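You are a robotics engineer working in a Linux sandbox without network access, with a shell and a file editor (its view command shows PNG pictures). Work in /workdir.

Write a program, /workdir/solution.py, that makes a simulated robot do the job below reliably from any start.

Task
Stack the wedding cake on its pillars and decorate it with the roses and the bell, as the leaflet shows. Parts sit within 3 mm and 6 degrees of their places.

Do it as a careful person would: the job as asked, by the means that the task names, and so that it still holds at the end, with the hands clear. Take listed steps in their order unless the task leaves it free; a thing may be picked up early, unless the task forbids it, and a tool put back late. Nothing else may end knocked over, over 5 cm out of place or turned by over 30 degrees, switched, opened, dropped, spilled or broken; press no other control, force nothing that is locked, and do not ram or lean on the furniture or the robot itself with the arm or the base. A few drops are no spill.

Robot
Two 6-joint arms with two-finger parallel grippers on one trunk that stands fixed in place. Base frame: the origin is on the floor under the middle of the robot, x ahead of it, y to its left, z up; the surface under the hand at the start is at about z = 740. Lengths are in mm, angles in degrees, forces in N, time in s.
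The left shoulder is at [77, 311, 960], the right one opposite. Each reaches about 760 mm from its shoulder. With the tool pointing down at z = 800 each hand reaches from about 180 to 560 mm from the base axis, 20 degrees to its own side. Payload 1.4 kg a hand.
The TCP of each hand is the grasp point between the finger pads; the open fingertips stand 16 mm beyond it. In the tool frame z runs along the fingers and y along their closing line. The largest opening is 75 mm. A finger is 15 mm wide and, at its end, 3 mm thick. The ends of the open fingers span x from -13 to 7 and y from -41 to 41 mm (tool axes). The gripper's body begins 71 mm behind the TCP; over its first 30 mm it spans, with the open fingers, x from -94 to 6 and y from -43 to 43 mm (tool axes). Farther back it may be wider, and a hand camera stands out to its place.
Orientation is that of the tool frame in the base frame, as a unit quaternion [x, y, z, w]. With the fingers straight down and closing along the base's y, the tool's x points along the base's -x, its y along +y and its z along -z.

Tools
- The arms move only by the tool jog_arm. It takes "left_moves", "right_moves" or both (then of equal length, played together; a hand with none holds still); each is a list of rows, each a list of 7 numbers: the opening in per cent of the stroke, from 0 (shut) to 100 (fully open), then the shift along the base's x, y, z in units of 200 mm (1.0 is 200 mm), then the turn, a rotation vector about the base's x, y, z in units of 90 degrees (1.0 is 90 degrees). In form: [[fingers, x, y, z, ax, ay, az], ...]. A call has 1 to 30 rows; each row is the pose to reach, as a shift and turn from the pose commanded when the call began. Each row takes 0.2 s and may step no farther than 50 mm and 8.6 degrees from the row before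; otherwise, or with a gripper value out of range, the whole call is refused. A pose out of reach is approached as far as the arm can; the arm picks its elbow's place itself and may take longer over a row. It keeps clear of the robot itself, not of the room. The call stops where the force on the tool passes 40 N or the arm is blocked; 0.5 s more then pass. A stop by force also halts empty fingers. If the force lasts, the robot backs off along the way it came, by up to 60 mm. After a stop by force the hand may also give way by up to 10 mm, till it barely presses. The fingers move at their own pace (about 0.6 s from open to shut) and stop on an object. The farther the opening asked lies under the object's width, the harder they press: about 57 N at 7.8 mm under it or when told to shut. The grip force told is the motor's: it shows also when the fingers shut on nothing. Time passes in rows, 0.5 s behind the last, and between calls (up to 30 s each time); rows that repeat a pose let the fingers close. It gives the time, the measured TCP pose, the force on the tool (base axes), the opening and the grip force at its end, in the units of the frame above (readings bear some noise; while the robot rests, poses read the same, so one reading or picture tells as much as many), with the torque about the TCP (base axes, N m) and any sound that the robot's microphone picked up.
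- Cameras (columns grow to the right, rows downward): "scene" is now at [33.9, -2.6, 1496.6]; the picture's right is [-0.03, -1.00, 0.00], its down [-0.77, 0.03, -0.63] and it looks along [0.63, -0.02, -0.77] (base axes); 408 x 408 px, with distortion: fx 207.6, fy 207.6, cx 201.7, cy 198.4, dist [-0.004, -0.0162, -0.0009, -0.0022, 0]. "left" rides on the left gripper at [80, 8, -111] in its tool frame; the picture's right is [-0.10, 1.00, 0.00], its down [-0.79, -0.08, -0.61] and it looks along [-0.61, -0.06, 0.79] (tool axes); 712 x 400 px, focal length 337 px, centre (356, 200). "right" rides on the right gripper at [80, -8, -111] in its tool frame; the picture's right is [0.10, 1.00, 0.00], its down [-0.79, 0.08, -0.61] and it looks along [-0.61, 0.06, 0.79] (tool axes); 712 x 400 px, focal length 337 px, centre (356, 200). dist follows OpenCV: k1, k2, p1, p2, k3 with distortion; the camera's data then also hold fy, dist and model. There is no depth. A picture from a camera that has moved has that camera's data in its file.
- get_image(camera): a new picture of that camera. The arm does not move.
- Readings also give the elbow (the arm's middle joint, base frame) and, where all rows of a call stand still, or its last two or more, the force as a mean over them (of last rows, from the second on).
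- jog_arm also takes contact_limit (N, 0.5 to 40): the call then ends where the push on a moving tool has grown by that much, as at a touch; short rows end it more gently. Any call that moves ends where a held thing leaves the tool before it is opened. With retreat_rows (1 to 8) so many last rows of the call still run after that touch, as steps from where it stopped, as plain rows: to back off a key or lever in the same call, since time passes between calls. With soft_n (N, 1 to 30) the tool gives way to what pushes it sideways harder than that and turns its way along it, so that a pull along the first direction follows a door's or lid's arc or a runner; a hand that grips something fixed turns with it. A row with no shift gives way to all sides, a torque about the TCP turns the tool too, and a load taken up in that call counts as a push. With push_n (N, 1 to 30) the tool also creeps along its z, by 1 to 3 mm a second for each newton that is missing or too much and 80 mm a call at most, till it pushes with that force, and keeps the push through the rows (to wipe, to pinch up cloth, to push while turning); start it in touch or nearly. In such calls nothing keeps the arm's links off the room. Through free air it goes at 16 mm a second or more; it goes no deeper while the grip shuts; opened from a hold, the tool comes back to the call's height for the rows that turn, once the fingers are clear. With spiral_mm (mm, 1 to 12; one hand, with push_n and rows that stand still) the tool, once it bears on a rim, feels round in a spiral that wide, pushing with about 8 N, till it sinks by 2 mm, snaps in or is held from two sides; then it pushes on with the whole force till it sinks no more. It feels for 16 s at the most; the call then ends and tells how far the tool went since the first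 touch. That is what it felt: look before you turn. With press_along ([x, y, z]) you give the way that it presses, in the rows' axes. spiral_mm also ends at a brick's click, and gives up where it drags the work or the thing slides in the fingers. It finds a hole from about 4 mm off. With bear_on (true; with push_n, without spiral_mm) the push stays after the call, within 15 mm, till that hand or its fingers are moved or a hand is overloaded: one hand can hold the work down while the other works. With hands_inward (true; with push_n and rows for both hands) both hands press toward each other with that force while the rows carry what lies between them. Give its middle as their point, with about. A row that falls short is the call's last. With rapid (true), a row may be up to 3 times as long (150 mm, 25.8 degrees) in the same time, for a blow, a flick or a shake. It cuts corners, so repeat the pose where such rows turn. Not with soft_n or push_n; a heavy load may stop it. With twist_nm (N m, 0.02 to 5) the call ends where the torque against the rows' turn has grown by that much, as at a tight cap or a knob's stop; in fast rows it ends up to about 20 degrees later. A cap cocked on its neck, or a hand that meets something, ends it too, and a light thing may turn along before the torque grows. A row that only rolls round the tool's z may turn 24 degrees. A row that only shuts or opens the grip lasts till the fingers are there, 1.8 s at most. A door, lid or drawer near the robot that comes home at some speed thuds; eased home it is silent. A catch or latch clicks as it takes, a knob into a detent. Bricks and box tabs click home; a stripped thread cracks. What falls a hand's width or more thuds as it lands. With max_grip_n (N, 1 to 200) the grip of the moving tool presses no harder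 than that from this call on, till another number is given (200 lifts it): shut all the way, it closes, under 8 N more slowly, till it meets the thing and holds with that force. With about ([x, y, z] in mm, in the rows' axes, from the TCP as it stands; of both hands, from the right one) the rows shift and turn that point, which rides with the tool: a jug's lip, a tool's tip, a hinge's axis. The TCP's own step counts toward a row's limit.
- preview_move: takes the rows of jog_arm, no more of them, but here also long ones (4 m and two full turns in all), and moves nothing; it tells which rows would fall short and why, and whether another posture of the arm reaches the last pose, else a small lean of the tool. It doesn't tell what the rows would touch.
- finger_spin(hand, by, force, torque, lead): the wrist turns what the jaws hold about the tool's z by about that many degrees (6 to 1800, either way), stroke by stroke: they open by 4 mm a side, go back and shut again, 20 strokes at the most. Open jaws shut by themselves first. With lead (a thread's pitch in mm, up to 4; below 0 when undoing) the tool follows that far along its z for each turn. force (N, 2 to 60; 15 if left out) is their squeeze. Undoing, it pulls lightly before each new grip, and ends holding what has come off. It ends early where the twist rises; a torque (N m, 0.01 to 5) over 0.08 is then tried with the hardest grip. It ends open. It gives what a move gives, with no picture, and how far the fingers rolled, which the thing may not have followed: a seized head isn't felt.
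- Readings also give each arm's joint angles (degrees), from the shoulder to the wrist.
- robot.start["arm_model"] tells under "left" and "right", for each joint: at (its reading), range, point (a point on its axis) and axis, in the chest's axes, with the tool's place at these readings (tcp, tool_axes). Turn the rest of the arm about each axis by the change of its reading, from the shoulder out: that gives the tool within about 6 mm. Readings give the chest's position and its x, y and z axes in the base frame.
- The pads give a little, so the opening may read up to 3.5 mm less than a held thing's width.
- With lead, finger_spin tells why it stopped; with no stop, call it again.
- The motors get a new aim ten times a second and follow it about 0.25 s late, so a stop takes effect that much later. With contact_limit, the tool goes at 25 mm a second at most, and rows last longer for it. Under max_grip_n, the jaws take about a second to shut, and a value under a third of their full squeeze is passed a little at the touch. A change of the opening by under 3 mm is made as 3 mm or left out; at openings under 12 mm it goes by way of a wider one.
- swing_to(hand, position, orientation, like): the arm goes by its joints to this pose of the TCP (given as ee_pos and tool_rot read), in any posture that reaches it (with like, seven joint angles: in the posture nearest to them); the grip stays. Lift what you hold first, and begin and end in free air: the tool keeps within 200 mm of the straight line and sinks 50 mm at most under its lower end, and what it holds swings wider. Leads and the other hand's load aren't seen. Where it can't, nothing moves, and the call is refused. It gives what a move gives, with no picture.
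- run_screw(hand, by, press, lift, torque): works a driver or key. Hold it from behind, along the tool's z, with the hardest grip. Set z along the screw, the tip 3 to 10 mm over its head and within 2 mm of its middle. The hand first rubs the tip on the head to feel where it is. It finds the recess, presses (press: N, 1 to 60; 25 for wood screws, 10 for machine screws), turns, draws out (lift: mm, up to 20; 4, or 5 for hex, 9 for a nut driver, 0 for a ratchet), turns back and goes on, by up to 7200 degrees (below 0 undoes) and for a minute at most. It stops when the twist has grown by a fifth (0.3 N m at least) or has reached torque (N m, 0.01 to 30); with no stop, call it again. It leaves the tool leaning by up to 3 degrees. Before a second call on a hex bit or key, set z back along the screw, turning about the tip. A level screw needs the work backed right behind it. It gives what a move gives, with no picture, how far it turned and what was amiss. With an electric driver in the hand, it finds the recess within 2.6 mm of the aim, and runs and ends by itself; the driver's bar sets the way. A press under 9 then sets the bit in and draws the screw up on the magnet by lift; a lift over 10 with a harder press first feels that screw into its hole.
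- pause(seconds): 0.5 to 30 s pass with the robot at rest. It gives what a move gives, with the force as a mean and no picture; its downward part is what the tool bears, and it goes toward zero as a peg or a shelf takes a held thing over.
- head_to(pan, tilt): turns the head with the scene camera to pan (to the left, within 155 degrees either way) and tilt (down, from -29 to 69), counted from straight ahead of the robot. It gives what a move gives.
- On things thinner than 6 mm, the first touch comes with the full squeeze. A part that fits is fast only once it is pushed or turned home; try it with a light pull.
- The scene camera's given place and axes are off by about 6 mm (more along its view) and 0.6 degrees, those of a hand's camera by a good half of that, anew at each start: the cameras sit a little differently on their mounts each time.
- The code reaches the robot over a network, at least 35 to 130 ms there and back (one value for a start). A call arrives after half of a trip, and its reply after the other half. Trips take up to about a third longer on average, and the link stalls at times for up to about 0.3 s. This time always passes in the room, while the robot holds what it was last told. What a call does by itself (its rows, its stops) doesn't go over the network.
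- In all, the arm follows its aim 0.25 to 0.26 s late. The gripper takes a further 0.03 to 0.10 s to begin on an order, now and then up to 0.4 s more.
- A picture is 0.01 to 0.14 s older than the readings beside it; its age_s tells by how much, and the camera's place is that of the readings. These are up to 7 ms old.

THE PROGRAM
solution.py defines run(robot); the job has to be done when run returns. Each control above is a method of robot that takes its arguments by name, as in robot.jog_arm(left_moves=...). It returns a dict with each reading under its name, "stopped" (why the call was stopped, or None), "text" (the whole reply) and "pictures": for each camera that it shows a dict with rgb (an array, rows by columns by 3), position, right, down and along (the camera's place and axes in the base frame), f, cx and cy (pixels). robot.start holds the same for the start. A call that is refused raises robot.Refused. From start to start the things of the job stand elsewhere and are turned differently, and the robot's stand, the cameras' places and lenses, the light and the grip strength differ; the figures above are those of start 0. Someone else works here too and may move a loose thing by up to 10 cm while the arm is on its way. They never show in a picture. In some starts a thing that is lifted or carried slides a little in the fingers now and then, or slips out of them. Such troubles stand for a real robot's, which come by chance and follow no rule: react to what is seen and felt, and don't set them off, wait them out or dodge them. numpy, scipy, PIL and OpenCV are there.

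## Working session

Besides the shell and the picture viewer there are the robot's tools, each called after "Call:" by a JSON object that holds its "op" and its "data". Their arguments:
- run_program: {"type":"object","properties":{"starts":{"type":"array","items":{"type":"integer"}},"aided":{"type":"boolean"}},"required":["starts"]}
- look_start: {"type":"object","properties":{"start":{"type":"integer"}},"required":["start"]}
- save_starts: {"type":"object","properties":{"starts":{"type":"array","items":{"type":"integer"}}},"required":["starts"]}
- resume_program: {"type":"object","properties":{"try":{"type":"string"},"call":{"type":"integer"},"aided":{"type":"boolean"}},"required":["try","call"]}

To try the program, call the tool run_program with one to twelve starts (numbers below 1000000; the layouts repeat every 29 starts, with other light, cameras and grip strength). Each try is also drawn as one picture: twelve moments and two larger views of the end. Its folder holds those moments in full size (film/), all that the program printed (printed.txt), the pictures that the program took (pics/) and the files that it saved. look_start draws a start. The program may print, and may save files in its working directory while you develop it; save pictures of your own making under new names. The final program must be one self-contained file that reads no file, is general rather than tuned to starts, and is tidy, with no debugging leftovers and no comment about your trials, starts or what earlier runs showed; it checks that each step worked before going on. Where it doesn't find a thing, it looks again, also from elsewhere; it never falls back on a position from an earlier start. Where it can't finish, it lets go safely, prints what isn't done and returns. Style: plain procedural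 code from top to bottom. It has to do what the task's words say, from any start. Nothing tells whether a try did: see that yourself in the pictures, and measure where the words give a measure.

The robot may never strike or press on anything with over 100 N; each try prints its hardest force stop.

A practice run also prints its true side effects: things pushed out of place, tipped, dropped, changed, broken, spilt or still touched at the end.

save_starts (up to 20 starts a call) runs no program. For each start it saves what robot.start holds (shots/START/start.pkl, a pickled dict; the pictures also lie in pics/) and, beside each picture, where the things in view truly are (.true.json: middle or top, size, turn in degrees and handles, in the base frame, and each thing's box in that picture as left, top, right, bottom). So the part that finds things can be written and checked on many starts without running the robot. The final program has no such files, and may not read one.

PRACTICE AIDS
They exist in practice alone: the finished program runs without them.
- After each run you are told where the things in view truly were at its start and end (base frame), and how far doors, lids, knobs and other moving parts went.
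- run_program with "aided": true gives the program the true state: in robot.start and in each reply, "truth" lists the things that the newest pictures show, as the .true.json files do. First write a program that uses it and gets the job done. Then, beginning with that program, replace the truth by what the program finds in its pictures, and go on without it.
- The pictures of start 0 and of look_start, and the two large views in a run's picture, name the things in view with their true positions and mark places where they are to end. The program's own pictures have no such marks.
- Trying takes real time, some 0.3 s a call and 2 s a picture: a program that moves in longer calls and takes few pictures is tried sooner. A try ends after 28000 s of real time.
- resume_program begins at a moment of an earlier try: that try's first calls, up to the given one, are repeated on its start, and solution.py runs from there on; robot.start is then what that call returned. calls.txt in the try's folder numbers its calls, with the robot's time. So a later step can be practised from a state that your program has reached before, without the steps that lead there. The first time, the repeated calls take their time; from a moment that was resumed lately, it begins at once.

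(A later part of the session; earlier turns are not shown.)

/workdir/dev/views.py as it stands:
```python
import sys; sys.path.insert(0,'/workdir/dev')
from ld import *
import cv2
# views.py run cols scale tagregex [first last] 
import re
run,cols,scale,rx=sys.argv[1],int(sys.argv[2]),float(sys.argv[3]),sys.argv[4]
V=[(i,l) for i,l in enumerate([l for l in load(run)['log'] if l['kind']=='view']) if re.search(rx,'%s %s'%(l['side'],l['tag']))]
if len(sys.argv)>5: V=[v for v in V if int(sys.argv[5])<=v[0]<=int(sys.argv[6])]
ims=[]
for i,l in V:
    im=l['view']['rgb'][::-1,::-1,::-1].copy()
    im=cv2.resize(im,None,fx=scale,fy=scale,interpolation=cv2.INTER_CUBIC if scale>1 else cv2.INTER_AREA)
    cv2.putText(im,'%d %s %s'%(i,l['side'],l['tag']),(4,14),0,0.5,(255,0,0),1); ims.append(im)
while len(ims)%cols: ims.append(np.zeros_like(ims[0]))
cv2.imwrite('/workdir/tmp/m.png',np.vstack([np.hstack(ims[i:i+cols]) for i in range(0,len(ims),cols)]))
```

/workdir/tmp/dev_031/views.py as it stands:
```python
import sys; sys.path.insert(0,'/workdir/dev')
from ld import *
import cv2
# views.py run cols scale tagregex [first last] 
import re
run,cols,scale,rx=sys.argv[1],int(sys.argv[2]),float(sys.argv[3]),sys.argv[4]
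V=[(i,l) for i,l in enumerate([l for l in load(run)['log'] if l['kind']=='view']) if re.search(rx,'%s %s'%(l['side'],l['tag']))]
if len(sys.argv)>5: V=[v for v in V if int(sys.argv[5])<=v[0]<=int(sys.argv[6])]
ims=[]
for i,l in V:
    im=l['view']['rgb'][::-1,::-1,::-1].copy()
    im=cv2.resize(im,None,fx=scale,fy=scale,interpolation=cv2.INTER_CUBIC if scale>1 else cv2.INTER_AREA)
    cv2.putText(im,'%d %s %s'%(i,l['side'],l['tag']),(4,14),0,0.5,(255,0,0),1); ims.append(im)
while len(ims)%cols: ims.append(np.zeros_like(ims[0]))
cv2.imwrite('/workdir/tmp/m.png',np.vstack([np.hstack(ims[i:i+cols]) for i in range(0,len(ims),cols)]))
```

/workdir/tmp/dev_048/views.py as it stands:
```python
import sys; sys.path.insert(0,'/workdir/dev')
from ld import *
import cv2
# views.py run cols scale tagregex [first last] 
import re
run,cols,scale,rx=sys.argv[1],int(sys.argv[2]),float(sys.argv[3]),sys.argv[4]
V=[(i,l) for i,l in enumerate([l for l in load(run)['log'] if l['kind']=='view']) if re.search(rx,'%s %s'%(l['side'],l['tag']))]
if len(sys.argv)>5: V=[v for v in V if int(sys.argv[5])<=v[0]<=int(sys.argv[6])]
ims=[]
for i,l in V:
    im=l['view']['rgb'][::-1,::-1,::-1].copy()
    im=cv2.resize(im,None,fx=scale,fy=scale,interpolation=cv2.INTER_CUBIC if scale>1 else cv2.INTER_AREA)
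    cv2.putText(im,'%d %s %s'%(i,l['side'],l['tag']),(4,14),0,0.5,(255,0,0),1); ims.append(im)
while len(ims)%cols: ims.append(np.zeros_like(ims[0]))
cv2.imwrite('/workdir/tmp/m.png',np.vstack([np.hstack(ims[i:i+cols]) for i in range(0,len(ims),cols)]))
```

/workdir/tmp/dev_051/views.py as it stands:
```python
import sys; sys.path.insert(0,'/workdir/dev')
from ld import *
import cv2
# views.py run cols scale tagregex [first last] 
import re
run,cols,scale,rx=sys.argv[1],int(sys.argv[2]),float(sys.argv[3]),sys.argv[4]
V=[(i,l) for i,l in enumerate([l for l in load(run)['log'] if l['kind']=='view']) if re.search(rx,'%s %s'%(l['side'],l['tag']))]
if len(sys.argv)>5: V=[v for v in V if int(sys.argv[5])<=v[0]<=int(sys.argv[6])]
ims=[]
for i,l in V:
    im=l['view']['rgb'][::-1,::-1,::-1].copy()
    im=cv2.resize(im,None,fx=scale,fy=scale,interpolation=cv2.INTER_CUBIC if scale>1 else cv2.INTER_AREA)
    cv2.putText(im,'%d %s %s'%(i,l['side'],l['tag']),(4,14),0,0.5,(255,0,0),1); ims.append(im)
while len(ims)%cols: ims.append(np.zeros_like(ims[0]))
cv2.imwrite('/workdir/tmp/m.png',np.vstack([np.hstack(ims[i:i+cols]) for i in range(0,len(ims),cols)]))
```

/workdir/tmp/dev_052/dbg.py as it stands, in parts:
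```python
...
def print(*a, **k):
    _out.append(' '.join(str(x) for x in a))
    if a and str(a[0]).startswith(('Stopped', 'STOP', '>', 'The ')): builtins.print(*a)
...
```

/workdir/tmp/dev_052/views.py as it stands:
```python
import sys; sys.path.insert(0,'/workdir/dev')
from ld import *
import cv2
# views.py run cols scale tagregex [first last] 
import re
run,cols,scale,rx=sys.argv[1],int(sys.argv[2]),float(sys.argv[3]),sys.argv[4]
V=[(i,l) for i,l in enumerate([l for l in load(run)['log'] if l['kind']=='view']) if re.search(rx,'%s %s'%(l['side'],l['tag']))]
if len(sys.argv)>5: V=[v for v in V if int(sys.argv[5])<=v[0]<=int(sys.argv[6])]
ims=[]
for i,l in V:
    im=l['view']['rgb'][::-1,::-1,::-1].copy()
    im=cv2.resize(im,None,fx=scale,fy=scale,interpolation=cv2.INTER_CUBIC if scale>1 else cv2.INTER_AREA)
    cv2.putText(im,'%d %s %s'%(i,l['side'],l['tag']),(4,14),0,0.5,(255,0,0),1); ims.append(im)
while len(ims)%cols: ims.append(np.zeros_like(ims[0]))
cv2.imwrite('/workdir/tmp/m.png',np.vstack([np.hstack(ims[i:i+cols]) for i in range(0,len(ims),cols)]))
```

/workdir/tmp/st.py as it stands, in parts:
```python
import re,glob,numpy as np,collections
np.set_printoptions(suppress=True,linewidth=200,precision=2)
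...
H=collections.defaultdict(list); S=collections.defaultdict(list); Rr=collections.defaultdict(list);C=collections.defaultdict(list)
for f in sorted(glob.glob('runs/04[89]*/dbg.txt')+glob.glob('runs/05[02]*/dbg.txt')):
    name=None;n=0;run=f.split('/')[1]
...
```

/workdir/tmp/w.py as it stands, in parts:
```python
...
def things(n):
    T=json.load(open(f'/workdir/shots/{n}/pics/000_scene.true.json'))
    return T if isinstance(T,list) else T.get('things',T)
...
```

Call:
{"op": "run_program", "data": {"starts": [60,63,65,66,67,72,73,74,77,89,97,105]}}

```text
start 60: the program ran to its end; ended at 1024 s after 484 calls; force stops 0; side effects: none; picture: runs/053_start60/film.png
truly, at the start (base frame, mm): bottom tier middle [386.0, -53.0, 778.0], turned -96.0 degrees; middle tier middle [417.0, 221.0, 773.0], turned -65.0 degrees; top tier middle [300.0, -270.0, 768.0], turned -53.0 degrees; bell topper middle [467.0, -411.0, 778.0], turned -91.0 degrees; tall pillar middle [631.0, 276.0, 793.0], turned -88.0 degrees; short pillar middle [577.0, 275.0, 788.0], turned -88.0 degrees; tall pillar middle [632.0, 224.0, 793.0], turned -88.0 degrees; short pillar middle [578.0, 223.0, 788.0], turned -88.0 degrees; tall pillar middle [633.0, 172.0, 793.0], turned -88.0 degrees; short pillar middle [579.0, 171.0, 788.0], turned -88.0 degrees; tall pillar middle [635.0, 120.0, 793.0], turned -88.0 degrees; short pillar middle [581.0, 119.0, 788.0], turned -88.0 degrees; rose pick middle [529.0, -292.0, 770.0], turned -91.0 degrees; rose pick middle [468.0, -351.0, 770.0], turned -91.0 degrees; rose pick middle [470.0, -231.0, 770.0], turned -91.0 degrees; rose pick middle [528.0, -352.0, 770.0], turned -91.0 degrees
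truly, at the end (base frame, mm): bottom tier middle [386.0, -52.0, 778.0], turned -96.0 degrees; middle tier middle [387.0, -52.0, 888.0], turned -96.0 degrees; top tier middle [387.0, -51.0, 967.0], turned -96.0 degrees; bell topper middle [387.0, -50.0, 1003.0], turned -39.0 degrees; short pillar middle [368.0, -28.0, 919.0], turned -129.0 degrees; tall pillar middle [350.0, -81.0, 820.0], turned -137.0 degrees; short pillar middle [364.0, -70.0, 919.0], turned -129.0 degrees; short pillar middle [411.0, -33.0, 919.0], turned -119.0 degrees; tall pillar middle [415.0, -88.0, 820.0], turned -95.0 degrees; short pillar middle [405.0, -75.0, 919.0], turned -116.0 degrees; rose pick middle [381.0, 27.0, 817.0], turned -59.0 degrees; rose pick middle [325.0, -105.0, 817.0], turned -48.0 degrees; rose pick middle [307.0, -66.0, 817.0], turned -106.0 degrees; rose pick middle [311.0, -23.0, 817.0], turned -61.0 degrees; rose pick middle [339.0, 12.0, 817.0], turned 44.0 degrees; rose pick middle [364.0, -129.0, 817.0], turned -63.0 degrees
> moved middle [401.11 239.29 804.23] [334.01 196.84]

start 63: the program ran to its end; ended at 965 s after 462 calls; force stops 0; side effects: none; picture: runs/053_start63/film.png
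truly, at the start (base frame, mm): bottom tier middle [386.0, -51.0, 778.0], turned -79.0 degrees; middle tier middle [430.0, 194.0, 773.0], turned -81.0 degrees; top tier middle [307.0, -264.0, 768.0], turned -79.0 degrees; bell topper middle [484.0, -436.0, 778.0], turned -90.0 degrees; tall pillar middle [629.0, 248.0, 793.0], turned -77.0 degrees; short pillar middle [576.0, 235.0, 788.0], turned -77.0 degrees; tall pillar middle [641.0, 197.0, 793.0], turned -77.0 degrees; short pillar middle [588.0, 185.0, 788.0], turned -77.0 degrees; tall pillar middle [653.0, 146.0, 793.0], turned -77.0 degrees; short pillar middle [600.0, 134.0, 788.0], turned -77.0 degrees; tall pillar middle [664.0, 96.0, 793.0], turned -77.0 degrees; short pillar middle [612.0, 83.0, 788.0], turned -77.0 degrees; rose pick middle [545.0, -316.0, 770.0], turned -90.0 degrees; rose pick middle [484.0, -376.0, 770.0], turned -90.0 degrees; rose pick middle [485.0, -256.0, 770.0], turned -90.0 degrees; rose pick middle [544.0, -376.0, 770.0], turned -90.0 degrees
truly, at the end (base frame, mm): bottom tier middle [386.0, -51.0, 778.0], turned -79.0 degrees; middle tier middle [386.0, -51.0, 888.0], turned -79.0 degrees; top tier middle [386.0, -51.0, 967.0], turned -80.0 degrees; bell topper middle [386.0, -51.0, 1003.0], turned -35.0 degrees; tall pillar middle [348.0, -25.0, 820.0], turned -123.0 degrees; short pillar middle [362.0, -33.0, 919.0], turned -122.0 degrees; short pillar middle [404.0, -26.0, 919.0], turned -108.0 degrees; tall pillar middle [360.0, -89.0, 820.0], turned -98.0 degrees; short pillar middle [369.0, -76.0, 919.0], turned -102.0 degrees; tall pillar middle [424.0, -77.0, 820.0], turned -118.0 degrees; short pillar middle [411.0, -68.0, 919.0], turned -95.0 degrees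; rose pick middle [357.0, 23.0, 817.0], turned -42.0 degrees; rose pick middle [345.0, -120.0, 817.0], turned -24.0 degrees; rose pick middle [314.0, -87.0, 817.0], turned -81.0 degrees; rose pick middle [306.0, -44.0, 817.0], turned 11.0 degrees; rose pick middle [321.0, -3.0, 817.0], turned -167.0 degrees

start 65: the program ran to its end; ended at 1000 s after 477 calls; force stops 0; side effects: none; picture: runs/053_start65/film.png
truly, at the start (base frame, mm): bottom tier middle [416.0, -47.0, 778.0], turned -84.0 degrees; middle tier middle [335.0, 222.0, 773.0], turned -100.0 degrees; top tier middle [339.0, -253.0, 768.0], turned -117.0 degrees; bell topper middle [471.0, -425.0, 778.0], turned -89.0 degrees; tall pillar middle [577.0, 278.0, 793.0], turned -97.0 degrees; short pillar middle [523.0, 285.0, 788.0], turned -97.0 degrees; tall pillar middle [571.0, 226.0, 793.0], turned -97.0 degrees; short pillar middle [517.0, 233.0, 788.0], turned -97.0 degrees; tall pillar middle [564.0, 175.0, 793.0], turned -97.0 degrees; short pillar middle [511.0, 181.0, 788.0], turned -97.0 degrees; tall pillar middle [558.0, 123.0, 793.0], turned -97.0 degrees; short pillar middle [504.0, 130.0, 788.0], turned -97.0 degrees; rose pick middle [529.0, -305.0, 770.0], turned -89.0 degrees; rose pick middle [470.0, -365.0, 770.0], turned -89.0 degrees; rose pick middle [469.0, -245.0, 770.0], turned -89.0 degrees; rose pick middle [530.0, -365.0, 770.0], turned -89.0 degrees
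truly, at the end (base frame, mm): bottom tier middle [416.0, -47.0, 778.0], turned -84.0 degrees; middle tier middle [417.0, -46.0, 888.0], turned -84.0 degrees; top tier middle [418.0, -46.0, 967.0], turned -84.0 degrees; bell topper middle [417.0, -46.0, 1003.0], turned -38.0 degrees; short pillar middle [437.0, -22.0, 919.0], turned -137.0 degrees; tall pillar middle [381.0, -17.0, 820.0], turned -129.0 degrees; short pillar middle [394.0, -27.0, 919.0], turned -134.0 degrees; tall pillar middle [388.0, -82.0, 820.0], turned -129.0 degrees; short pillar middle [399.0, -69.0, 919.0], turned -130.0 degrees; tall pillar middle [452.0, -75.0, 820.0], turned -82.0 degrees; short pillar middle [441.0, -65.0, 919.0], turned -117.0 degrees; rose pick middle [394.0, 30.0, 817.0], turned -45.0 degrees; rose pick middle [370.0, -112.0, 817.0], turned -24.0 degrees; rose pick middle [342.0, -77.0, 817.0], turned -83.0 degrees; rose pick middle [337.0, -33.0, 817.0], turned -38.0 degrees; rose pick middle [356.0, 7.0, 817.0], turned -14.0 degrees

start 66: the program ran to its end; ended at 1051 s after 499 calls; force stops 0; side effects: none; picture: runs/053_start66/film.png
truly, at the start (base frame, mm): bottom tier middle [432.0, -62.0, 778.0], turned -93.0 degrees; middle tier middle [344.0, 213.0, 773.0], turned -120.0 degrees; top tier middle [322.0, -265.0, 768.0], turned -113.0 degrees; bell topper middle [446.0, -430.0, 778.0], turned -108.0 degrees; tall pillar middle [537.0, 286.0, 793.0], turned -81.0 degrees; short pillar middle [484.0, 278.0, 788.0], turned -81.0 degrees; tall pillar middle [545.0, 235.0, 793.0], turned -81.0 degrees; short pillar middle [492.0, 226.0, 788.0], turned -81.0 degrees; tall pillar middle [553.0, 183.0, 793.0], turned -81.0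 degrees; short pillar middle [500.0, 175.0, 788.0], turned -81.0 degrees; tall pillar middle [561.0, 132.0, 793.0], turned -81.0 degrees; short pillar middle [508.0, 124.0, 788.0], turned -81.0 degrees; rose pick middle [464.0, -372.0, 770.0], turned -108.0 degrees; rose pick middle [500.0, -258.0, 770.0], turned -108.0 degrees; rose pick middle [521.0, -391.0, 770.0], turned -108.0 degrees; rose rack middle [502.0, -353.0, 755.0], turned -108.0 degrees
truly, at the end (base frame, mm): bottom tier middle [414.0, -15.0, 778.0], turned -92.0 degrees; middle tier middle [414.0, -15.0, 888.0], turned -94.0 degrees; top tier middle [414.0, -15.0, 967.0], turned -93.0 degrees; bell topper middle [413.0, -15.0, 1003.0], turned -48.0 degrees; tall pillar middle [383.0, 20.0, 820.0], turned -120.0 degrees; short pillar middle [394.0, 7.0, 919.0], turned -117.0 degrees; tall pillar middle [380.0, -45.0, 820.0], turned -131.0 degrees; short pillar middle [392.0, -35.0, 919.0], turned -113.0 degrees; short pillar middle [437.0, 6.0, 919.0], turned -109.0 degrees; tall pillar middle [445.0, -48.0, 820.0], turned -92.0 degrees; short pillar middle [434.0, -37.0, 919.0], turned -102.0 degrees; rose pick middle [403.0, 64.0, 817.0], turned -56.0 degrees; rose pick middle [358.0, -73.0, 817.0], turned -47.0 degrees; rose pick middle [336.0, -33.0, 817.0], turned -115.0 degrees; rose pick middle [338.0, 10.0, 817.0], turned -70.0 degrees; rose pick middle [363.0, 46.0, 817.0], turned -34.0 degrees

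start 67: the program ran to its end; ended at 1006 s after 477 calls; force stops 0; side effects: none; picture: runs/053_start67/film.png
truly, at the start (base frame, mm): bottom tier middle [393.0, -56.0, 778.0], turned -100.0 degrees; middle tier middle [347.0, 203.0, 773.0], turned -85.0 degrees; top tier middle [353.0, -261.0, 768.0], turned -86.0 degrees; bell topper middle [501.0, -448.0, 778.0], turned -86.0 degrees; tall pillar middle [536.0, 306.0, 793.0], turned -75.0 degrees; short pillar middle [484.0, 292.0, 788.0], turned -75.0 degrees; tall pillar middle [550.0, 256.0, 793.0], turned -75.0 degrees; short pillar middle [498.0, 242.0, 788.0], turned -75.0 degrees; tall pillar middle [563.0, 206.0, 793.0], turned -75.0 degrees; short pillar middle [511.0, 192.0, 788.0], turned -75.0 degrees; tall pillar middle [577.0, 156.0, 793.0], turned -75.0 degrees; short pillar middle [525.0, 142.0, 788.0], turned -75.0 degrees; rose pick middle [552.0, -324.0, 770.0], turned -86.0 degrees; rose pick middle [497.0, -388.0, 770.0], turned -86.0 degrees; rose pick middle [487.0, -269.0, 770.0], turned -86.0 degrees; rose pick middle [557.0, -384.0, 770.0], turned -86.0 degrees
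truly, at the end (base frame, mm): bottom tier middle [393.0, -56.0, 778.0], turned -100.0 degrees; middle tier middle [394.0, -55.0, 888.0], turned -100.0 degrees; top tier middle [394.0, -56.0, 967.0], turned -100.0 degrees; bell topper middle [394.0, -56.0, 1003.0], turned -31.0 degrees; short pillar middle [377.0, -31.0, 919.0], turned -107.0 degrees; tall pillar middle [356.0, -82.0, 820.0], turned -122.0 degrees; short pillar middle [370.0, -72.0, 919.0], turned -118.0 degrees; short pillar middle [419.0, -38.0, 919.0], turned -107.0 degrees; tall pillar middle [420.0, -93.0, 820.0], turned -107.0 degrees; short pillar middle [411.0, -80.0, 919.0], turned -103.0 degrees; rose pick middle [393.0, 24.0, 817.0], turned -50.0 degrees; rose pick middle [330.0, -106.0, 817.0], turned -40.0 degrees; rose pick middle [314.0, -65.0, 817.0], turned -95.0 degrees; rose pick middle [321.0, -21.0, 817.0], turned -42.0 degrees; rose pick middle [351.0, 11.0, 817.0], turned 54.0 degrees; rose pick middle [366.0, -132.0, 817.0], turned -53.0 degrees

start 72: the program ran to its end; ended at 1032 s after 485 calls; force stops 0; side effects: none; picture: runs/053_start72/film.png
truly, at the start (base frame, mm): bottom tier middle [453.0, -48.0, 778.0], turned -92.0 degrees; middle tier middle [325.0, 206.0, 773.0], turned -88.0 degrees; top tier middle [311.0, -254.0, 768.0], turned -76.0 degrees; bell topper middle [524.0, -428.0, 778.0], turned -93.0 degrees; tall pillar middle [558.0, 279.0, 793.0], turned -100.0 degrees; short pillar middle [505.0, 288.0, 788.0], turned -100.0 degrees; tall pillar middle [549.0, 228.0, 793.0], turned -100.0 degrees; short pillar middle [496.0, 237.0, 788.0], turned -100.0 degrees; tall pillar middle [540.0, 177.0, 793.0], turned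 -100.0 degrees; short pillar middle [487.0, 186.0, 788.0], turned -100.0 degrees; tall pillar middle [532.0, 125.0, 793.0], turned -100.0 degrees; short pillar middle [478.0, 135.0, 788.0], turned -100.0 degrees; rose pick middle [590.0, -312.0, 770.0], turned -93.0 degrees; rose pick middle [527.0, -368.0, 770.0], turned -93.0 degrees; rose pick middle [533.0, -249.0, 770.0], turned -93.0 degrees; rose pick middle [587.0, -372.0, 770.0], turned -93.0 degrees
truly, at the end (base frame, mm): bottom tier middle [453.0, -48.0, 778.0], turned -92.0 degrees; middle tier middle [454.0, -48.0, 888.0], turned -91.0 degrees; top tier middle [454.0, -47.0, 967.0], turned -92.0 degrees; bell topper middle [454.0, -47.0, 1003.0], turned -44.0 degrees; short pillar middle [475.0, -27.0, 919.0], turned -137.0 degrees; tall pillar middle [422.0, -14.0, 820.0], turned -137.0 degrees; short pillar middle [433.0, -26.0, 919.0], turned -151.0 degrees; tall pillar middle [420.0, -80.0, 820.0], turned -156.0 degrees; short pillar middle [432.0, -69.0, 919.0], turned -129.0 degrees; tall pillar middle [485.0, -81.0, 820.0], turned -73.0 degrees; short pillar middle [474.0, -69.0, 919.0], turned -119.0 degrees; rose pick middle [442.0, 31.0, 817.0], turned -51.0 degrees; rose pick middle [399.0, -107.0, 817.0], turned -42.0 degrees; rose pick middle [376.0, -68.0, 817.0], turned -98.0 degrees; rose pick middle [377.0, -23.0, 817.0], turned -43.0 degrees; rose pick middle [402.0, 13.0, 817.0], turned -115.0 degrees

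start 73: the program ran to its end; ended at 1028 s after 494 calls; force stops 0; side effects: none; picture: runs/053_start73/film.png
truly, at the start (base frame, mm): bottom tier middle [431.0, -65.0, 778.0], turned -85.0 degrees; middle tier middle [402.0, 202.0, 773.0], turned -84.0 degrees; top tier middle [308.0, -282.0, 768.0], turned -108.0 degrees; bell topper middle [452.0, -419.0, 778.0], turned -98.0 degrees; tall pillar middle [587.0, 294.0, 793.0], turned -80.0 degrees; short pillar middle [534.0, 284.0, 788.0], turned -80.0 degrees; tall pillar middle [596.0, 243.0, 793.0], turned -80.0 degrees; short pillar middle [543.0, 233.0, 788.0], turned -80.0 degrees; tall pillar middle [605.0, 191.0, 793.0], turned -80.0 degrees; short pillar middle [552.0, 182.0, 788.0], turned -80.0 degrees; tall pillar middle [615.0, 140.0, 793.0], turned -80.0 degrees; short pillar middle [562.0, 130.0, 788.0], turned -80.0 degrees; rose pick middle [460.0, -360.0, 770.0], turned -98.0 degrees; rose pick middle [520.0, -368.0, 770.0], turned -98.0 degrees; rose pick middle [469.0, -300.0, 770.0], turned -98.0 degrees; rose rack middle [494.0, -334.0, 755.0], turned -98.0 degrees
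truly, at the end (base frame, mm): bottom tier middle [383.0, -48.0, 778.0], turned -86.0 degrees; middle tier middle [384.0, -48.0, 888.0], turned -86.0 degrees; top tier middle [384.0, -48.0, 967.0], turned -86.0 degrees; bell topper middle [384.0, -48.0, 1003.0], turned -40.0 degrees; tall pillar middle [349.0, -18.0, 820.0], turned -130.0 degrees; short pillar middle [362.0, -28.0, 919.0], turned -150.0 degrees; short pillar middle [404.0, -25.0, 919.0], turned -118.0 degrees; tall pillar middle [353.0, -83.0, 820.0], turned -108.0 degrees; short pillar middle [364.0, -71.0, 919.0], turned -118.0 degrees; tall pillar middle [418.0, -78.0, 820.0], turned -111.0 degrees; short pillar middle [406.0, -68.0, 919.0], turned -111.0 degrees; rose pick middle [363.0, 29.0, 817.0], turned -49.0 degrees; rose pick middle [334.0, -112.0, 817.0], turned -43.0 degrees; rose pick middle [308.0, -77.0, 817.0], turned -99.0 degrees; rose pick middle [305.0, -32.0, 817.0], turned -54.0 degrees; rose pick middle [326.0, 6.0, 817.0], turned 53.0 degrees

start 74: the program ran to its end; ended at 996 s after 463 calls; force stops 0; side effects: none; picture: runs/053_start74/film.png
truly, at the start (base frame, mm): bottom tier middle [446.0, -67.0, 778.0], turned -94.0 degrees; middle tier middle [320.0, 223.0, 773.0], turned -102.0 degrees; top tier middle [317.0, -266.0, 768.0], turned -105.0 degrees; bell topper middle [500.0, -450.0, 778.0], turned -81.0 degrees; tall pillar middle [615.0, 254.0, 793.0], turned -105.0 degrees; short pillar middle [562.0, 268.0, 788.0], turned -105.0 degrees; tall pillar middle [601.0, 203.0, 793.0], turned -105.0 degrees; short pillar middle [549.0, 217.0, 788.0], turned -105.0 degrees; tall pillar middle [588.0, 153.0, 793.0], turned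 -105.0 degrees; short pillar middle [535.0, 167.0, 788.0], turned -105.0 degrees; tall pillar middle [574.0, 103.0, 793.0], turned -105.0 degrees; short pillar middle [522.0, 117.0, 788.0], turned -105.0 degrees; rose pick middle [491.0, -390.0, 770.0], turned -81.0 degrees; rose pick middle [473.0, -272.0, 770.0], turned -81.0 degrees; rose pick middle [551.0, -381.0, 770.0], turned -81.0 degrees; rose pick middle [532.0, -263.0, 770.0], turned -81.0 degrees
truly, at the end (base frame, mm): bottom tier middle [446.0, -67.0, 778.0], turned -94.0 degrees; middle tier middle [447.0, -67.0, 888.0], turned -94.0 degrees; top tier middle [448.0, -67.0, 967.0], turned -94.0 degrees; bell topper middle [448.0, -67.0, 1003.0], turned -31.0 degrees; tall pillar middle [477.0, -102.0, 820.0], turned -169.0 degrees; short pillar middle [467.0, -89.0, 919.0], turned -148.0 degrees; tall pillar middle [412.0, -97.0, 820.0], turned -108.0 degrees; short pillar middle [425.0, -87.0, 919.0], turned -142.0 degrees; tall pillar middle [417.0, -32.0, 820.0], turned -139.0 degrees; short pillar middle [428.0, -45.0, 919.0], turned -134.0 degrees; short pillar middle [470.0, -47.0, 919.0], turned -125.0 degrees; rose pick middle [438.0, 12.0, 817.0], turned -39.0 degrees; rose pick middle [388.0, -123.0, 817.0], turned -30.0 degrees; rose pick middle [367.0, -83.0, 817.0], turned -85.0 degrees; rose pick middle [371.0, -40.0, 817.0], turned -92.0 degrees; rose pick middle [398.0, -4.0, 817.0], turned -8.0 degrees

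start 77: the program ran to its end; ended at 994 s after 483 calls; force stops 0; side effects: none; picture: runs/053_start77/film.png
truly, at the start (base frame, mm): bottom tier middle [390.0, -66.0, 778.0], turned -95.0 degrees; middle tier middle [392.0, 200.0, 773.0], turned -95.0 degrees; top tier middle [304.0, -280.0, 768.0], turned -65.0 degrees; bell topper middle [469.0, -437.0, 778.0], turned -89.0 degrees; tall pillar middle [579.0, 299.0, 793.0], turned -94.0 degrees; short pillar middle [525.0, 302.0, 788.0], turned -94.0 degrees; tall pillar middle [575.0, 247.0, 793.0], turned -94.0 degrees; short pillar middle [521.0, 251.0, 788.0], turned -94.0 degrees; tall pillar middle [571.0, 195.0, 793.0], turned -94.0 degrees; short pillar middle [518.0, 199.0, 788.0], turned -94.0 degrees; tall pillar middle [568.0, 143.0, 793.0], turned -94.0 degrees; short pillar middle [514.0, 147.0, 788.0], turned -94.0 degrees; rose pick middle [527.0, -316.0, 770.0], turned -89.0 degrees; rose pick middle [468.0, -377.0, 770.0], turned -89.0 degrees; rose pick middle [466.0, -257.0, 770.0], turned -89.0 degrees; rose pick middle [528.0, -376.0, 770.0], turned -89.0 degrees
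truly, at the end (base frame, mm): bottom tier middle [390.0, -66.0, 778.0], turned -95.0 degrees; middle tier middle [391.0, -65.0, 888.0], turned -96.0 degrees; top tier middle [392.0, -65.0, 967.0], turned -96.0 degrees; bell topper middle [392.0, -65.0, 1003.0], turned -35.0 degrees; tall pillar middle [355.0, -94.0, 820.0], turned -141.0 degrees; short pillar middle [367.0, -84.0, 919.0], turned -158.0 degrees; short pillar middle [372.0, -42.0, 919.0], turned -136.0 degrees; short pillar middle [414.0, -46.0, 919.0], turned -125.0 degrees; tall pillar middle [420.0, -101.0, 820.0], turned -127.0 degrees; short pillar middle [410.0, -88.0, 919.0], turned -122.0 degrees; rose pick middle [384.0, 14.0, 817.0], turned -42.0 degrees; rose pick middle [331.0, -120.0, 817.0], turned -43.0 degrees; rose pick middle [311.0, -81.0, 817.0], turned -90.0 degrees; rose pick middle [316.0, -36.0, 817.0], turned -56.0 degrees; rose pick middle [342.0, -1.0, 817.0], turned -23.0 degrees; rose pick middle [369.0, -143.0, 817.0], turned -59.0 degrees

start 89: the program ran to its end; ended at 984 s after 462 calls; force stops 0; side effects: none; picture: runs/053_start89/film.png
truly, at the start (base frame, mm): bottom tier middle [386.0, -53.0, 778.0], turned -96.0 degrees; middle tier middle [417.0, 221.0, 773.0], turned -66.0 degrees; top tier middle [300.0, -270.0, 768.0], turned -53.0 degrees; bell topper middle [466.0, -411.0, 778.0], turned -91.0 degrees; tall pillar middle [631.0, 276.0, 793.0], turned -88.0 degrees; short pillar middle [577.0, 274.0, 788.0], turned -88.0 degrees; tall pillar middle [632.0, 224.0, 793.0], turned -88.0 degrees; short pillar middle [578.0, 222.0, 788.0], turned -88.0 degrees; tall pillar middle [633.0, 172.0, 793.0], turned -88.0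 degrees; short pillar middle [579.0, 170.0, 788.0], turned -88.0 degrees; tall pillar middle [635.0, 120.0, 793.0], turned -88.0 degrees; short pillar middle [581.0, 118.0, 788.0], turned -88.0 degrees; rose pick middle [529.0, -292.0, 770.0], turned -91.0 degrees; rose pick middle [468.0, -351.0, 770.0], turned -91.0 degrees; rose pick middle [470.0, -231.0, 770.0], turned -91.0 degrees; rose pick middle [528.0, -352.0, 770.0], turned -91.0 degrees
truly, at the end (base frame, mm): bottom tier middle [386.0, -53.0, 778.0], turned -96.0 degrees; middle tier middle [387.0, -53.0, 888.0], turned -97.0 degrees; top tier middle [387.0, -52.0, 967.0], turned -97.0 degrees; bell topper middle [387.0, -52.0, 1003.0], turned -39.0 degrees; short pillar middle [368.0, -29.0, 919.0], turned -135.0 degrees; tall pillar middle [350.0, -81.0, 820.0], turned -119.0 degrees; short pillar middle [363.0, -71.0, 919.0], turned -131.0 degrees; short pillar middle [410.0, -34.0, 919.0], turned -118.0 degrees; tall pillar middle [414.0, -89.0, 820.0], turned -79.0 degrees; short pillar middle [405.0, -76.0, 919.0], turned -120.0 degrees; rose pick middle [380.0, 27.0, 817.0], turned -59.0 degrees; rose pick middle [326.0, -106.0, 817.0], turned -48.0 degrees; rose pick middle [307.0, -66.0, 817.0], turned -106.0 degrees; rose pick middle [312.0, -22.0, 817.0], turned -61.0 degrees; rose pick middle [338.0, 12.0, 817.0], turned -28.0 degrees; rose pick middle [363.0, -129.0, 817.0], turned -63.0 degrees

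start 97: the program ran to its end; ended at 1052 s after 494 calls; force stops 0; side effects: none; picture: runs/053_start97/film.png
truly, at the start (base frame, mm): bottom tier middle [463.0, -36.0, 778.0], turned -88.0 degrees; middle tier middle [338.0, 216.0, 773.0], turned -103.0 degrees; top tier middle [387.0, -247.0, 768.0], turned -92.0 degrees; bell topper middle [538.0, -452.0, 778.0], turned -78.0 degrees; tall pillar middle [534.0, 310.0, 793.0], turned -60.0 degrees; short pillar middle [488.0, 283.0, 788.0], turned -60.0 degrees; tall pillar middle [560.0, 265.0, 793.0], turned -60.0 degrees; short pillar middle [514.0, 238.0, 788.0], turned -60.0 degrees; tall pillar middle [587.0, 220.0, 793.0], turned -60.0 degrees; short pillar middle [540.0, 193.0, 788.0], turned -60.0 degrees; tall pillar middle [613.0, 175.0, 793.0], turned -60.0 degrees; short pillar middle [566.0, 148.0, 788.0], turned -60.0 degrees; rose pick middle [572.0, -322.0, 770.0], turned -78.0 degrees; rose pick middle [526.0, -393.0, 770.0], turned -78.0 degrees; rose pick middle [502.0, -275.0, 770.0], turned -78.0 degrees; rose pick middle [584.0, -381.0, 770.0], turned -78.0 degrees
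truly, at the end (base frame, mm): bottom tier middle [464.0, -36.0, 778.0], turned -88.0 degrees; middle tier middle [465.0, -36.0, 888.0], turned -88.0 degrees; top tier middle [464.0, -37.0, 967.0], turned -88.0 degrees; bell topper middle [464.0, -37.0, 1003.0], turned -26.0 degrees; tall pillar middle [431.0, -5.0, 820.0], turned -103.0 degrees; short pillar middle [442.0, -16.0, 919.0], turned -99.0 degrees; tall pillar middle [433.0, -69.0, 820.0], turned -104.0 degrees; short pillar middle [444.0, -58.0, 919.0], turned -98.0 degrees; short pillar middle [486.0, -14.0, 919.0], turned -85.0 degrees; tall pillar middle [498.0, -67.0, 820.0], turned -85.0 degrees; short pillar middle [486.0, -57.0, 919.0], turned -82.0 degrees; rose pick middle [447.0, 42.0, 817.0], turned -33.0 degrees; rose pick middle [412.0, -97.0, 817.0], turned -24.0 degrees; rose pick middle [388.0, -61.0, 817.0], turned -68.0 degrees; rose pick middle [386.0, -17.0, 817.0], turned -28.0 degrees; rose pick middle [408.0, 22.0, 817.0], turned 22.0 degrees
> moved top [ 380.85 -247.45  796.  ] [ 362.02 -190.82]

start 105: the program ran to its end; ended at 1035 s after 485 calls; force stops 0; side effects: none; picture: runs/053_start105/film.png
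truly, at the start (base frame, mm): bottom tier middle [394.0, -63.0, 778.0], turned -91.0 degrees; middle tier middle [342.0, 216.0, 773.0], turned -57.0 degrees; top tier middle [340.0, -280.0, 768.0], turned -106.0 degrees; bell topper middle [503.0, -454.0, 778.0], turned -72.0 degrees; tall pillar middle [633.0, 268.0, 793.0], turned -71.0 degrees; short pillar middle [582.0, 250.0, 788.0], turned -71.0 degrees; tall pillar middle [651.0, 219.0, 793.0], turned -71.0 degrees; short pillar middle [600.0, 201.0, 788.0], turned -71.0 degrees; tall pillar middle [668.0, 170.0, 793.0], turned -71.0 degrees; short pillar middle [617.0, 152.0, 788.0], turned -71.0 degrees; tall pillar middle [685.0, 121.0, 793.0], turned -71.0 degrees; short pillar middle [634.0, 103.0, 788.0], turned -71.0 degrees; rose pick middle [524.0, -322.0, 770.0], turned -72.0 degrees; rose pick middle [485.0, -397.0, 770.0], turned -72.0 degrees; rose pick middle [449.0, -283.0, 770.0], turned -72.0 degrees; rose pick middle [542.0, -379.0, 770.0], turned -72.0 degrees
truly, at the end (base frame, mm): bottom tier middle [394.0, -63.0, 778.0], turned -91.0 degrees; middle tier middle [395.0, -63.0, 888.0], turned -91.0 degrees; top tier middle [396.0, -64.0, 967.0], turned -91.0 degrees; bell topper middle [396.0, -64.0, 1003.0], turned -18.0 degrees; tall pillar middle [362.0, -29.0, 820.0], turned -106.0 degrees; short pillar middle [375.0, -42.0, 919.0], turned -113.0 degrees; short pillar middle [417.0, -42.0, 919.0], turned -104.0 degrees; tall pillar middle [361.0, -94.0, 820.0], turned -105.0 degrees; short pillar middle [373.0, -84.0, 919.0], turned -107.0 degrees; tall pillar middle [426.0, -96.0, 820.0], turned -126.0 degrees; short pillar middle [415.0, -85.0, 919.0], turned -101.0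 degrees; rose pick middle [382.0, 16.0, 817.0], turned 23.0 degrees; rose pick middle [339.0, -121.0, 817.0], turned -27.0 degrees; rose pick middle [316.0, -83.0, 817.0], turned -72.0 degrees; rose pick middle [317.0, -39.0, 817.0], turned -30.0 degrees; rose pick middle [342.0, -3.0, 817.0], turned 79.0 degrees
```

```bash
cd /workdir; for n in 66 73; do echo == $n; grep -E '^(head|seen|cal|MARK|survey|>|STOP)' runs/053_start$n/dbg.txt | cut -c1-170; done; sed -i "s#sorted(glob.glob('runs/04\[89\]\*/dbg.txt')+glob.glob('runs/05\[02\]\*/dbg.txt'))#sorted(glob.glob('runs/'+sys.argv[1]+'*/dbg.txt'))#; s/^import re/import sys,re/" tmp/st.py; python3 tmp/st.py 053; for f in runs/053*/dbg.txt; do echo $f plans $(grep -c ^plan $f) touches $(grep -c '  start' $f) cal $(grep '^cal' $f | cut -c4-9) cradles $(grep -c ^cradle $f) tops $(grep -c '^  top' $f) $(grep -E '^route|^STOP|^The' $f | tr '\n' ' '); done
```

```text
== 66
head {'bottom': array([439.64, -66.6 ]), 'middle': array([351.97, 209.07]), 'top': array([ 330.42, -271.76])}
seen [(0, 8), (0, 9), (0, 8), (0, 8), (1, 8), (1, 9)]
seen [(0, 7), (0, 9), (0, 8), (0, 8), (1, 5), (1, 6), (1, 5), (1, 8), (1, 9)]
cal 45.699724205048454 [420.52 -35.5   -6.11] 
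head {'bottom': array([421.84, -19.66]), 'middle': array([352.38, 209.09]), 'top': array([ 330.65, -271.81])}
seen [(0, 10), (0, 8), (0, 9), (0, 9), (0, 9), (1, 9), (1, 10), (1, 9), (1, 10)]
seen [(0, 10), (0, 9), (0, 9), (0, 9), (0, 9), (1, 9), (1, 9), (1, 10), (1, 10), (1, 10)]
cal 46.34871486315184 [420.01 -33.29  -5.65] 
MARK prepared 59
survey {'bottom': array([421.84, -19.43]), 'middle': array([352.38, 209.09]), 'top': array([ 330.75, -271.7 ])}
MARK tall 159
survey {'bottom': array([421.84, -19.66]), 'middle': array([352.38, 209.09]), 'top': array([ 330.42, -271.54])}
MARK roses 312
MARK middle 350
MARK shorts 444
MARK top 474
== 73
head {'bottom': array([427.79, -60.32]), 'middle': array([401.93, 205.48]), 'top': array([ 307.66, -277.23])}
seen [(0, 9), (0, 9), (0, 8), (0, 7), (0, 9), (1, 9), (1, 9), (1, 7), (1, 9)]
seen [(0, 9), (0, 8), (0, 7), (0, 9), (1, 9), (1, 9), (1, 6), (1, 7), (1, 9)]
cal 17.465960811388122 [383.62 -51.41   3.91] 
head {'bottom': array([380.69, -43.71]), 'middle': array([401.93, 205.48]), 'top': array([ 307.36, -276.32])}
seen [(0, 9), (0, 9), (0, 9), (0, 10), (0, 9), (1, 10), (1, 9), (1, 9), (1, 10), (1, 9)]
seen [(0, 9), (0, 9), (0, 9), (0, 10), (0, 9), (1, 10), (1, 9), (1, 9), (1, 10), (1, 9)]
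cal 14.747226312133499 [382.44 -50.45   4.  ] 
MARK prepared 59
survey {'bottom': array([380.48, -43.9 ]), 'middle': array([401.93, 205.48]), 'top': array([ 307.66, -277.23])}
MARK tall 159
survey {'bottom': array([380.69, -43.95]), 'middle': array([401.93, 205.73]), 'top': array([ 307.42, -277.18])}
MARK roses 307
MARK middle 345
MARK shorts 439
MARK top 469
('bell', 0) 12 [(0.67, 'start74'), (0.69, 'start67'), (0.7, 'start105'), (0.71, 'start63'), (0.71, 'start97'), (0.72, 'start72')]
('bell', 1) 12 [(0.65, 'start67'), (0.65, 'start74'), (0.67, 'start105'), (0.67, 'start97'), (0.69, 'start72'), (0.7, 'start63')]
('rose', 0) 72 [(0.4, 'start65'), (0.45, 'start97'), (0.47, 'start65'), (0.51, 'start97'), (0.56, 'start97'), (0.57, 'start73')]
('rose', 1) 72 [(0.43, 'start97'), (0.49, 'start65'), (0.5, 'start97'), (0.52, 'start73'), (0.56, 'start73'), (0.57, 'start65')]
('short pillar', 0) 48 [(0.38, 'start67'), (0.42, 'start72'), (0.42, 'start73'), (0.43, 'start67'), (0.44, 'start66'), (0.45, 'start67')]
('short pillar', 1) 48 [(0.48, 'start73'), (0.51, 'start67'), (0.51, 'start72'), (0.52, 'start66'), (0.52, 'start73'), (0.53, 'start73')]
('tall pillar', 0) 48 [(0.34, 'start105'), (0.42, 'start63'), (0.42, 'start73'), (0.43, 'start67'), (0.43, 'start73'), (0.44, 'start67')]
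('tall pillar', 1) 48 [(0.37, 'start105'), (0.42, 'start67'), (0.47, 'start72'), (0.48, 'start60'), (0.48, 'start67'), (0.49, 'start65')]
tall pillar 100 mean [ 0.44 -0.31 -0.01  0.93 -0.09 -1.5 ] sd [0.1  0.64 0.77 0.05 0.82 1.01] min [ 0.24 -1.51 -1.79  0.66 -2.19 -5.44] max [0.66 0.97 1.52 0.99 2.44 2.31]
   tip rejected 0.07
      (0.37, -0.09, -0.69, 0.96, 0.31, -5.44, 0, '053_start63', 'plan tall pillar 1 room 2.5 hold 33 pitch 42 [-5]')
rose 153 mean [ 0.5  -0.2   0.8   0.95 -0.4  -0.19] sd [0.1  0.42 0.79 0.09 1.26 1.49] min [ 0.3  -2.79 -0.48  0.52 -8.31 -8.31] max [0.75 0.56 7.16 1.   4.81 8.31]
   tip rejected 0.0718954248366013
short pillar 99 mean [ 0.47 -0.1  -0.33  0.9   0.1  -1.94] sd [0.08 0.34 0.54 0.08 0.84 1.08] min [ 0.35 -0.8  -1.9   0.48 -2.94 -6.56] max [ 0.64  0.8   0.92  0.99  2.69 -0.06]
   tip rejected 0.1717171717171717
      (0.51, -0.08, -0.59, 0.97, 0.56, -5.56, 0, '053_start65', 'plan short pillar 1 room 2.5 hold 22 pitch 33 [-19]')
      (0.47, -0.13, 0.29, 0.66, -2.94, -6.56, 1, '053_start66', 'plan short pillar 3 room 2.5 hold 22 pitch 24 [-6]')
bell 28 mean [ 0.44 -0.45  0.13  0.92 -0.08 -0.66] sd [0.06 0.41 0.68 0.07 2.23 2.09] min [ 0.31 -1.22 -1.01  0.72 -5.31 -3.56] max [0.54 0.57 1.9  1.   3.06 6.19]
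   tip rejected 0.17857142857142858
rest tall pillar [(4.13, 'start63'), (4.38, 'start72'), (5.06, 'start73'), (5.35, 'start73'), (6.77, 'start97'), (6.94, 'start105')]
rest rose [(3.77, 'start63'), (3.8, 'start77'), (4.1, 'start74'), (4.75, 'start65'), (5.05, 'start97'), (7.26, 'start66')]
rest short pillar [(2.89, 'start73'), (2.9, 'start74'), (3.03, 'start72'), (4.08, 'start65'), (5.32, 'start105'), (5.61, 'start97')]
rest bell [(1.68, 'start89'), (1.77, 'start77'), (1.8, 'start74'), (1.84, 'start72'), (2.14, 'start63'), (5.38, 'start73')]
check tall pillar [(0.18, 'start67'), (0.18, 'start67'), (0.19, 'start67'), (0.2, 'start72'), (0.2, 'start89'), (0.21, 'start105')]
check rose [(0.5, 'start97'), (0.51, 'start65'), (0.55, 'start65'), (0.57, 'start97'), (0.58, 'start97'), (0.59, 'start65')]
check short pillar [(0.28, 'start67'), (0.28, 'start72'), (0.3, 'start97'), (0.31, 'start65'), (0.31, 'start72'), (0.33, 'start105')]
check bell [(0.53, 'start74'), (0.54, 'start72'), (0.59, 'start63'), (0.59, 'start66'), (0.59, 'start67'), (0.6, 'start105')]
runs/053_start105/dbg.txt plans 15 touches 18 cal 12.99 cradles 1 tops 3
runs/053_start60/dbg.txt plans 15 touches 17 cal 31.14 cradles 1 tops 3
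runs/053_start63/dbg.txt plans 15 touches 15 cal 22.88 cradles 1 tops 3
runs/053_start65/dbg.txt plans 15 touches 17 cal 25.72 cradles 1 tops 3
runs/053_start66/dbg.txt plans 15 touches 16 cal 45.69 46.34 cradles 1 tops 3
runs/053_start67/dbg.txt plans 15 touches 17 cal 26.00 cradles 1 tops 3
runs/053_start72/dbg.txt plans 15 touches 18 cal 21.09 cradles 1 tops 3
runs/053_start73/dbg.txt plans 15 touches 15 cal 17.46 14.74 cradles 1 tops 3
runs/053_start74/dbg.txt plans 15 touches 15 cal 23.53 cradles 1 tops 3
runs/053_start77/dbg.txt plans 15 touches 18 cal 19.12 cradles 1 tops 3
runs/053_start89/dbg.txt plans 15 touches 15 cal 34.72 cradles 1 tops 3
runs/053_start97/dbg.txt plans 15 touches 19 cal 26.54 cradles 1 tops 3
```

View /workdir/runs/053_start66/film.png

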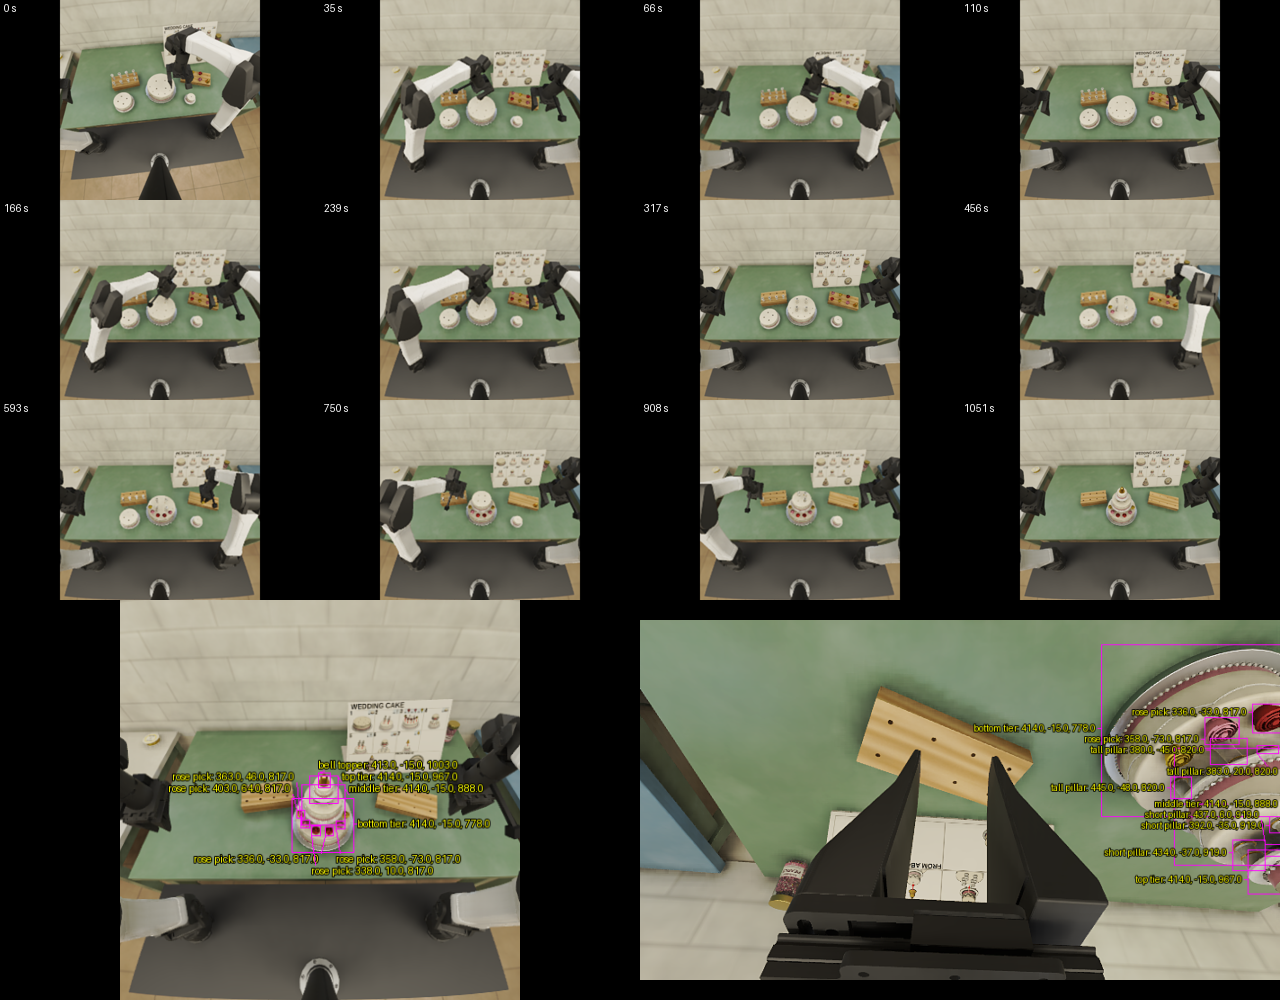

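```bash
cd /workdir; ls runs/053_start66 runs/053_start66/film; python3 - <<'E'
exec(open('/workdir/tmp/w.py').read())
print([ (t['name'],t.get('centre'),t.get('size'),t.get('yaw')) for t in things(3) if 'pillar' not in t['name'] and 'rose pick' not in t['name']])
E
python3 dev/views.py 053_start66 4 0.5 'right (look_at|take)' 40 75
```

```text
runs/053_start66:
calls.txt
dbg.txt
film
film.png
log.pkl
pics
printed.txt
solution.py

runs/053_start66/film:
00_0s.png
01_35s.png
02_66s.png
03_110s.png
04_166s.png
05_239s.png
06_317s.png
07_456s.png
08_593s.png
09_750s.png
10_908s.png
11_1051s.png
[('bottom tier', [409.0, -49.0, 778.0], [236.0, 236.0, 77.0], -83.0), ('middle tier', [334.0, 208.0, 773.0], [144.0, 144.0, 66.0], -83.0), ('top tier', [331.0, -278.0, 768.0], [84.0, 84.0, 56.0], -78.0), ('bell topper', [463.0, -401.0, 778.0], [34.0, 34.0, 61.0], -110.0), ('rose rack', [522.0, -327.0, 755.0], [230.0, 110.0, 30.0], -110.0)]
```

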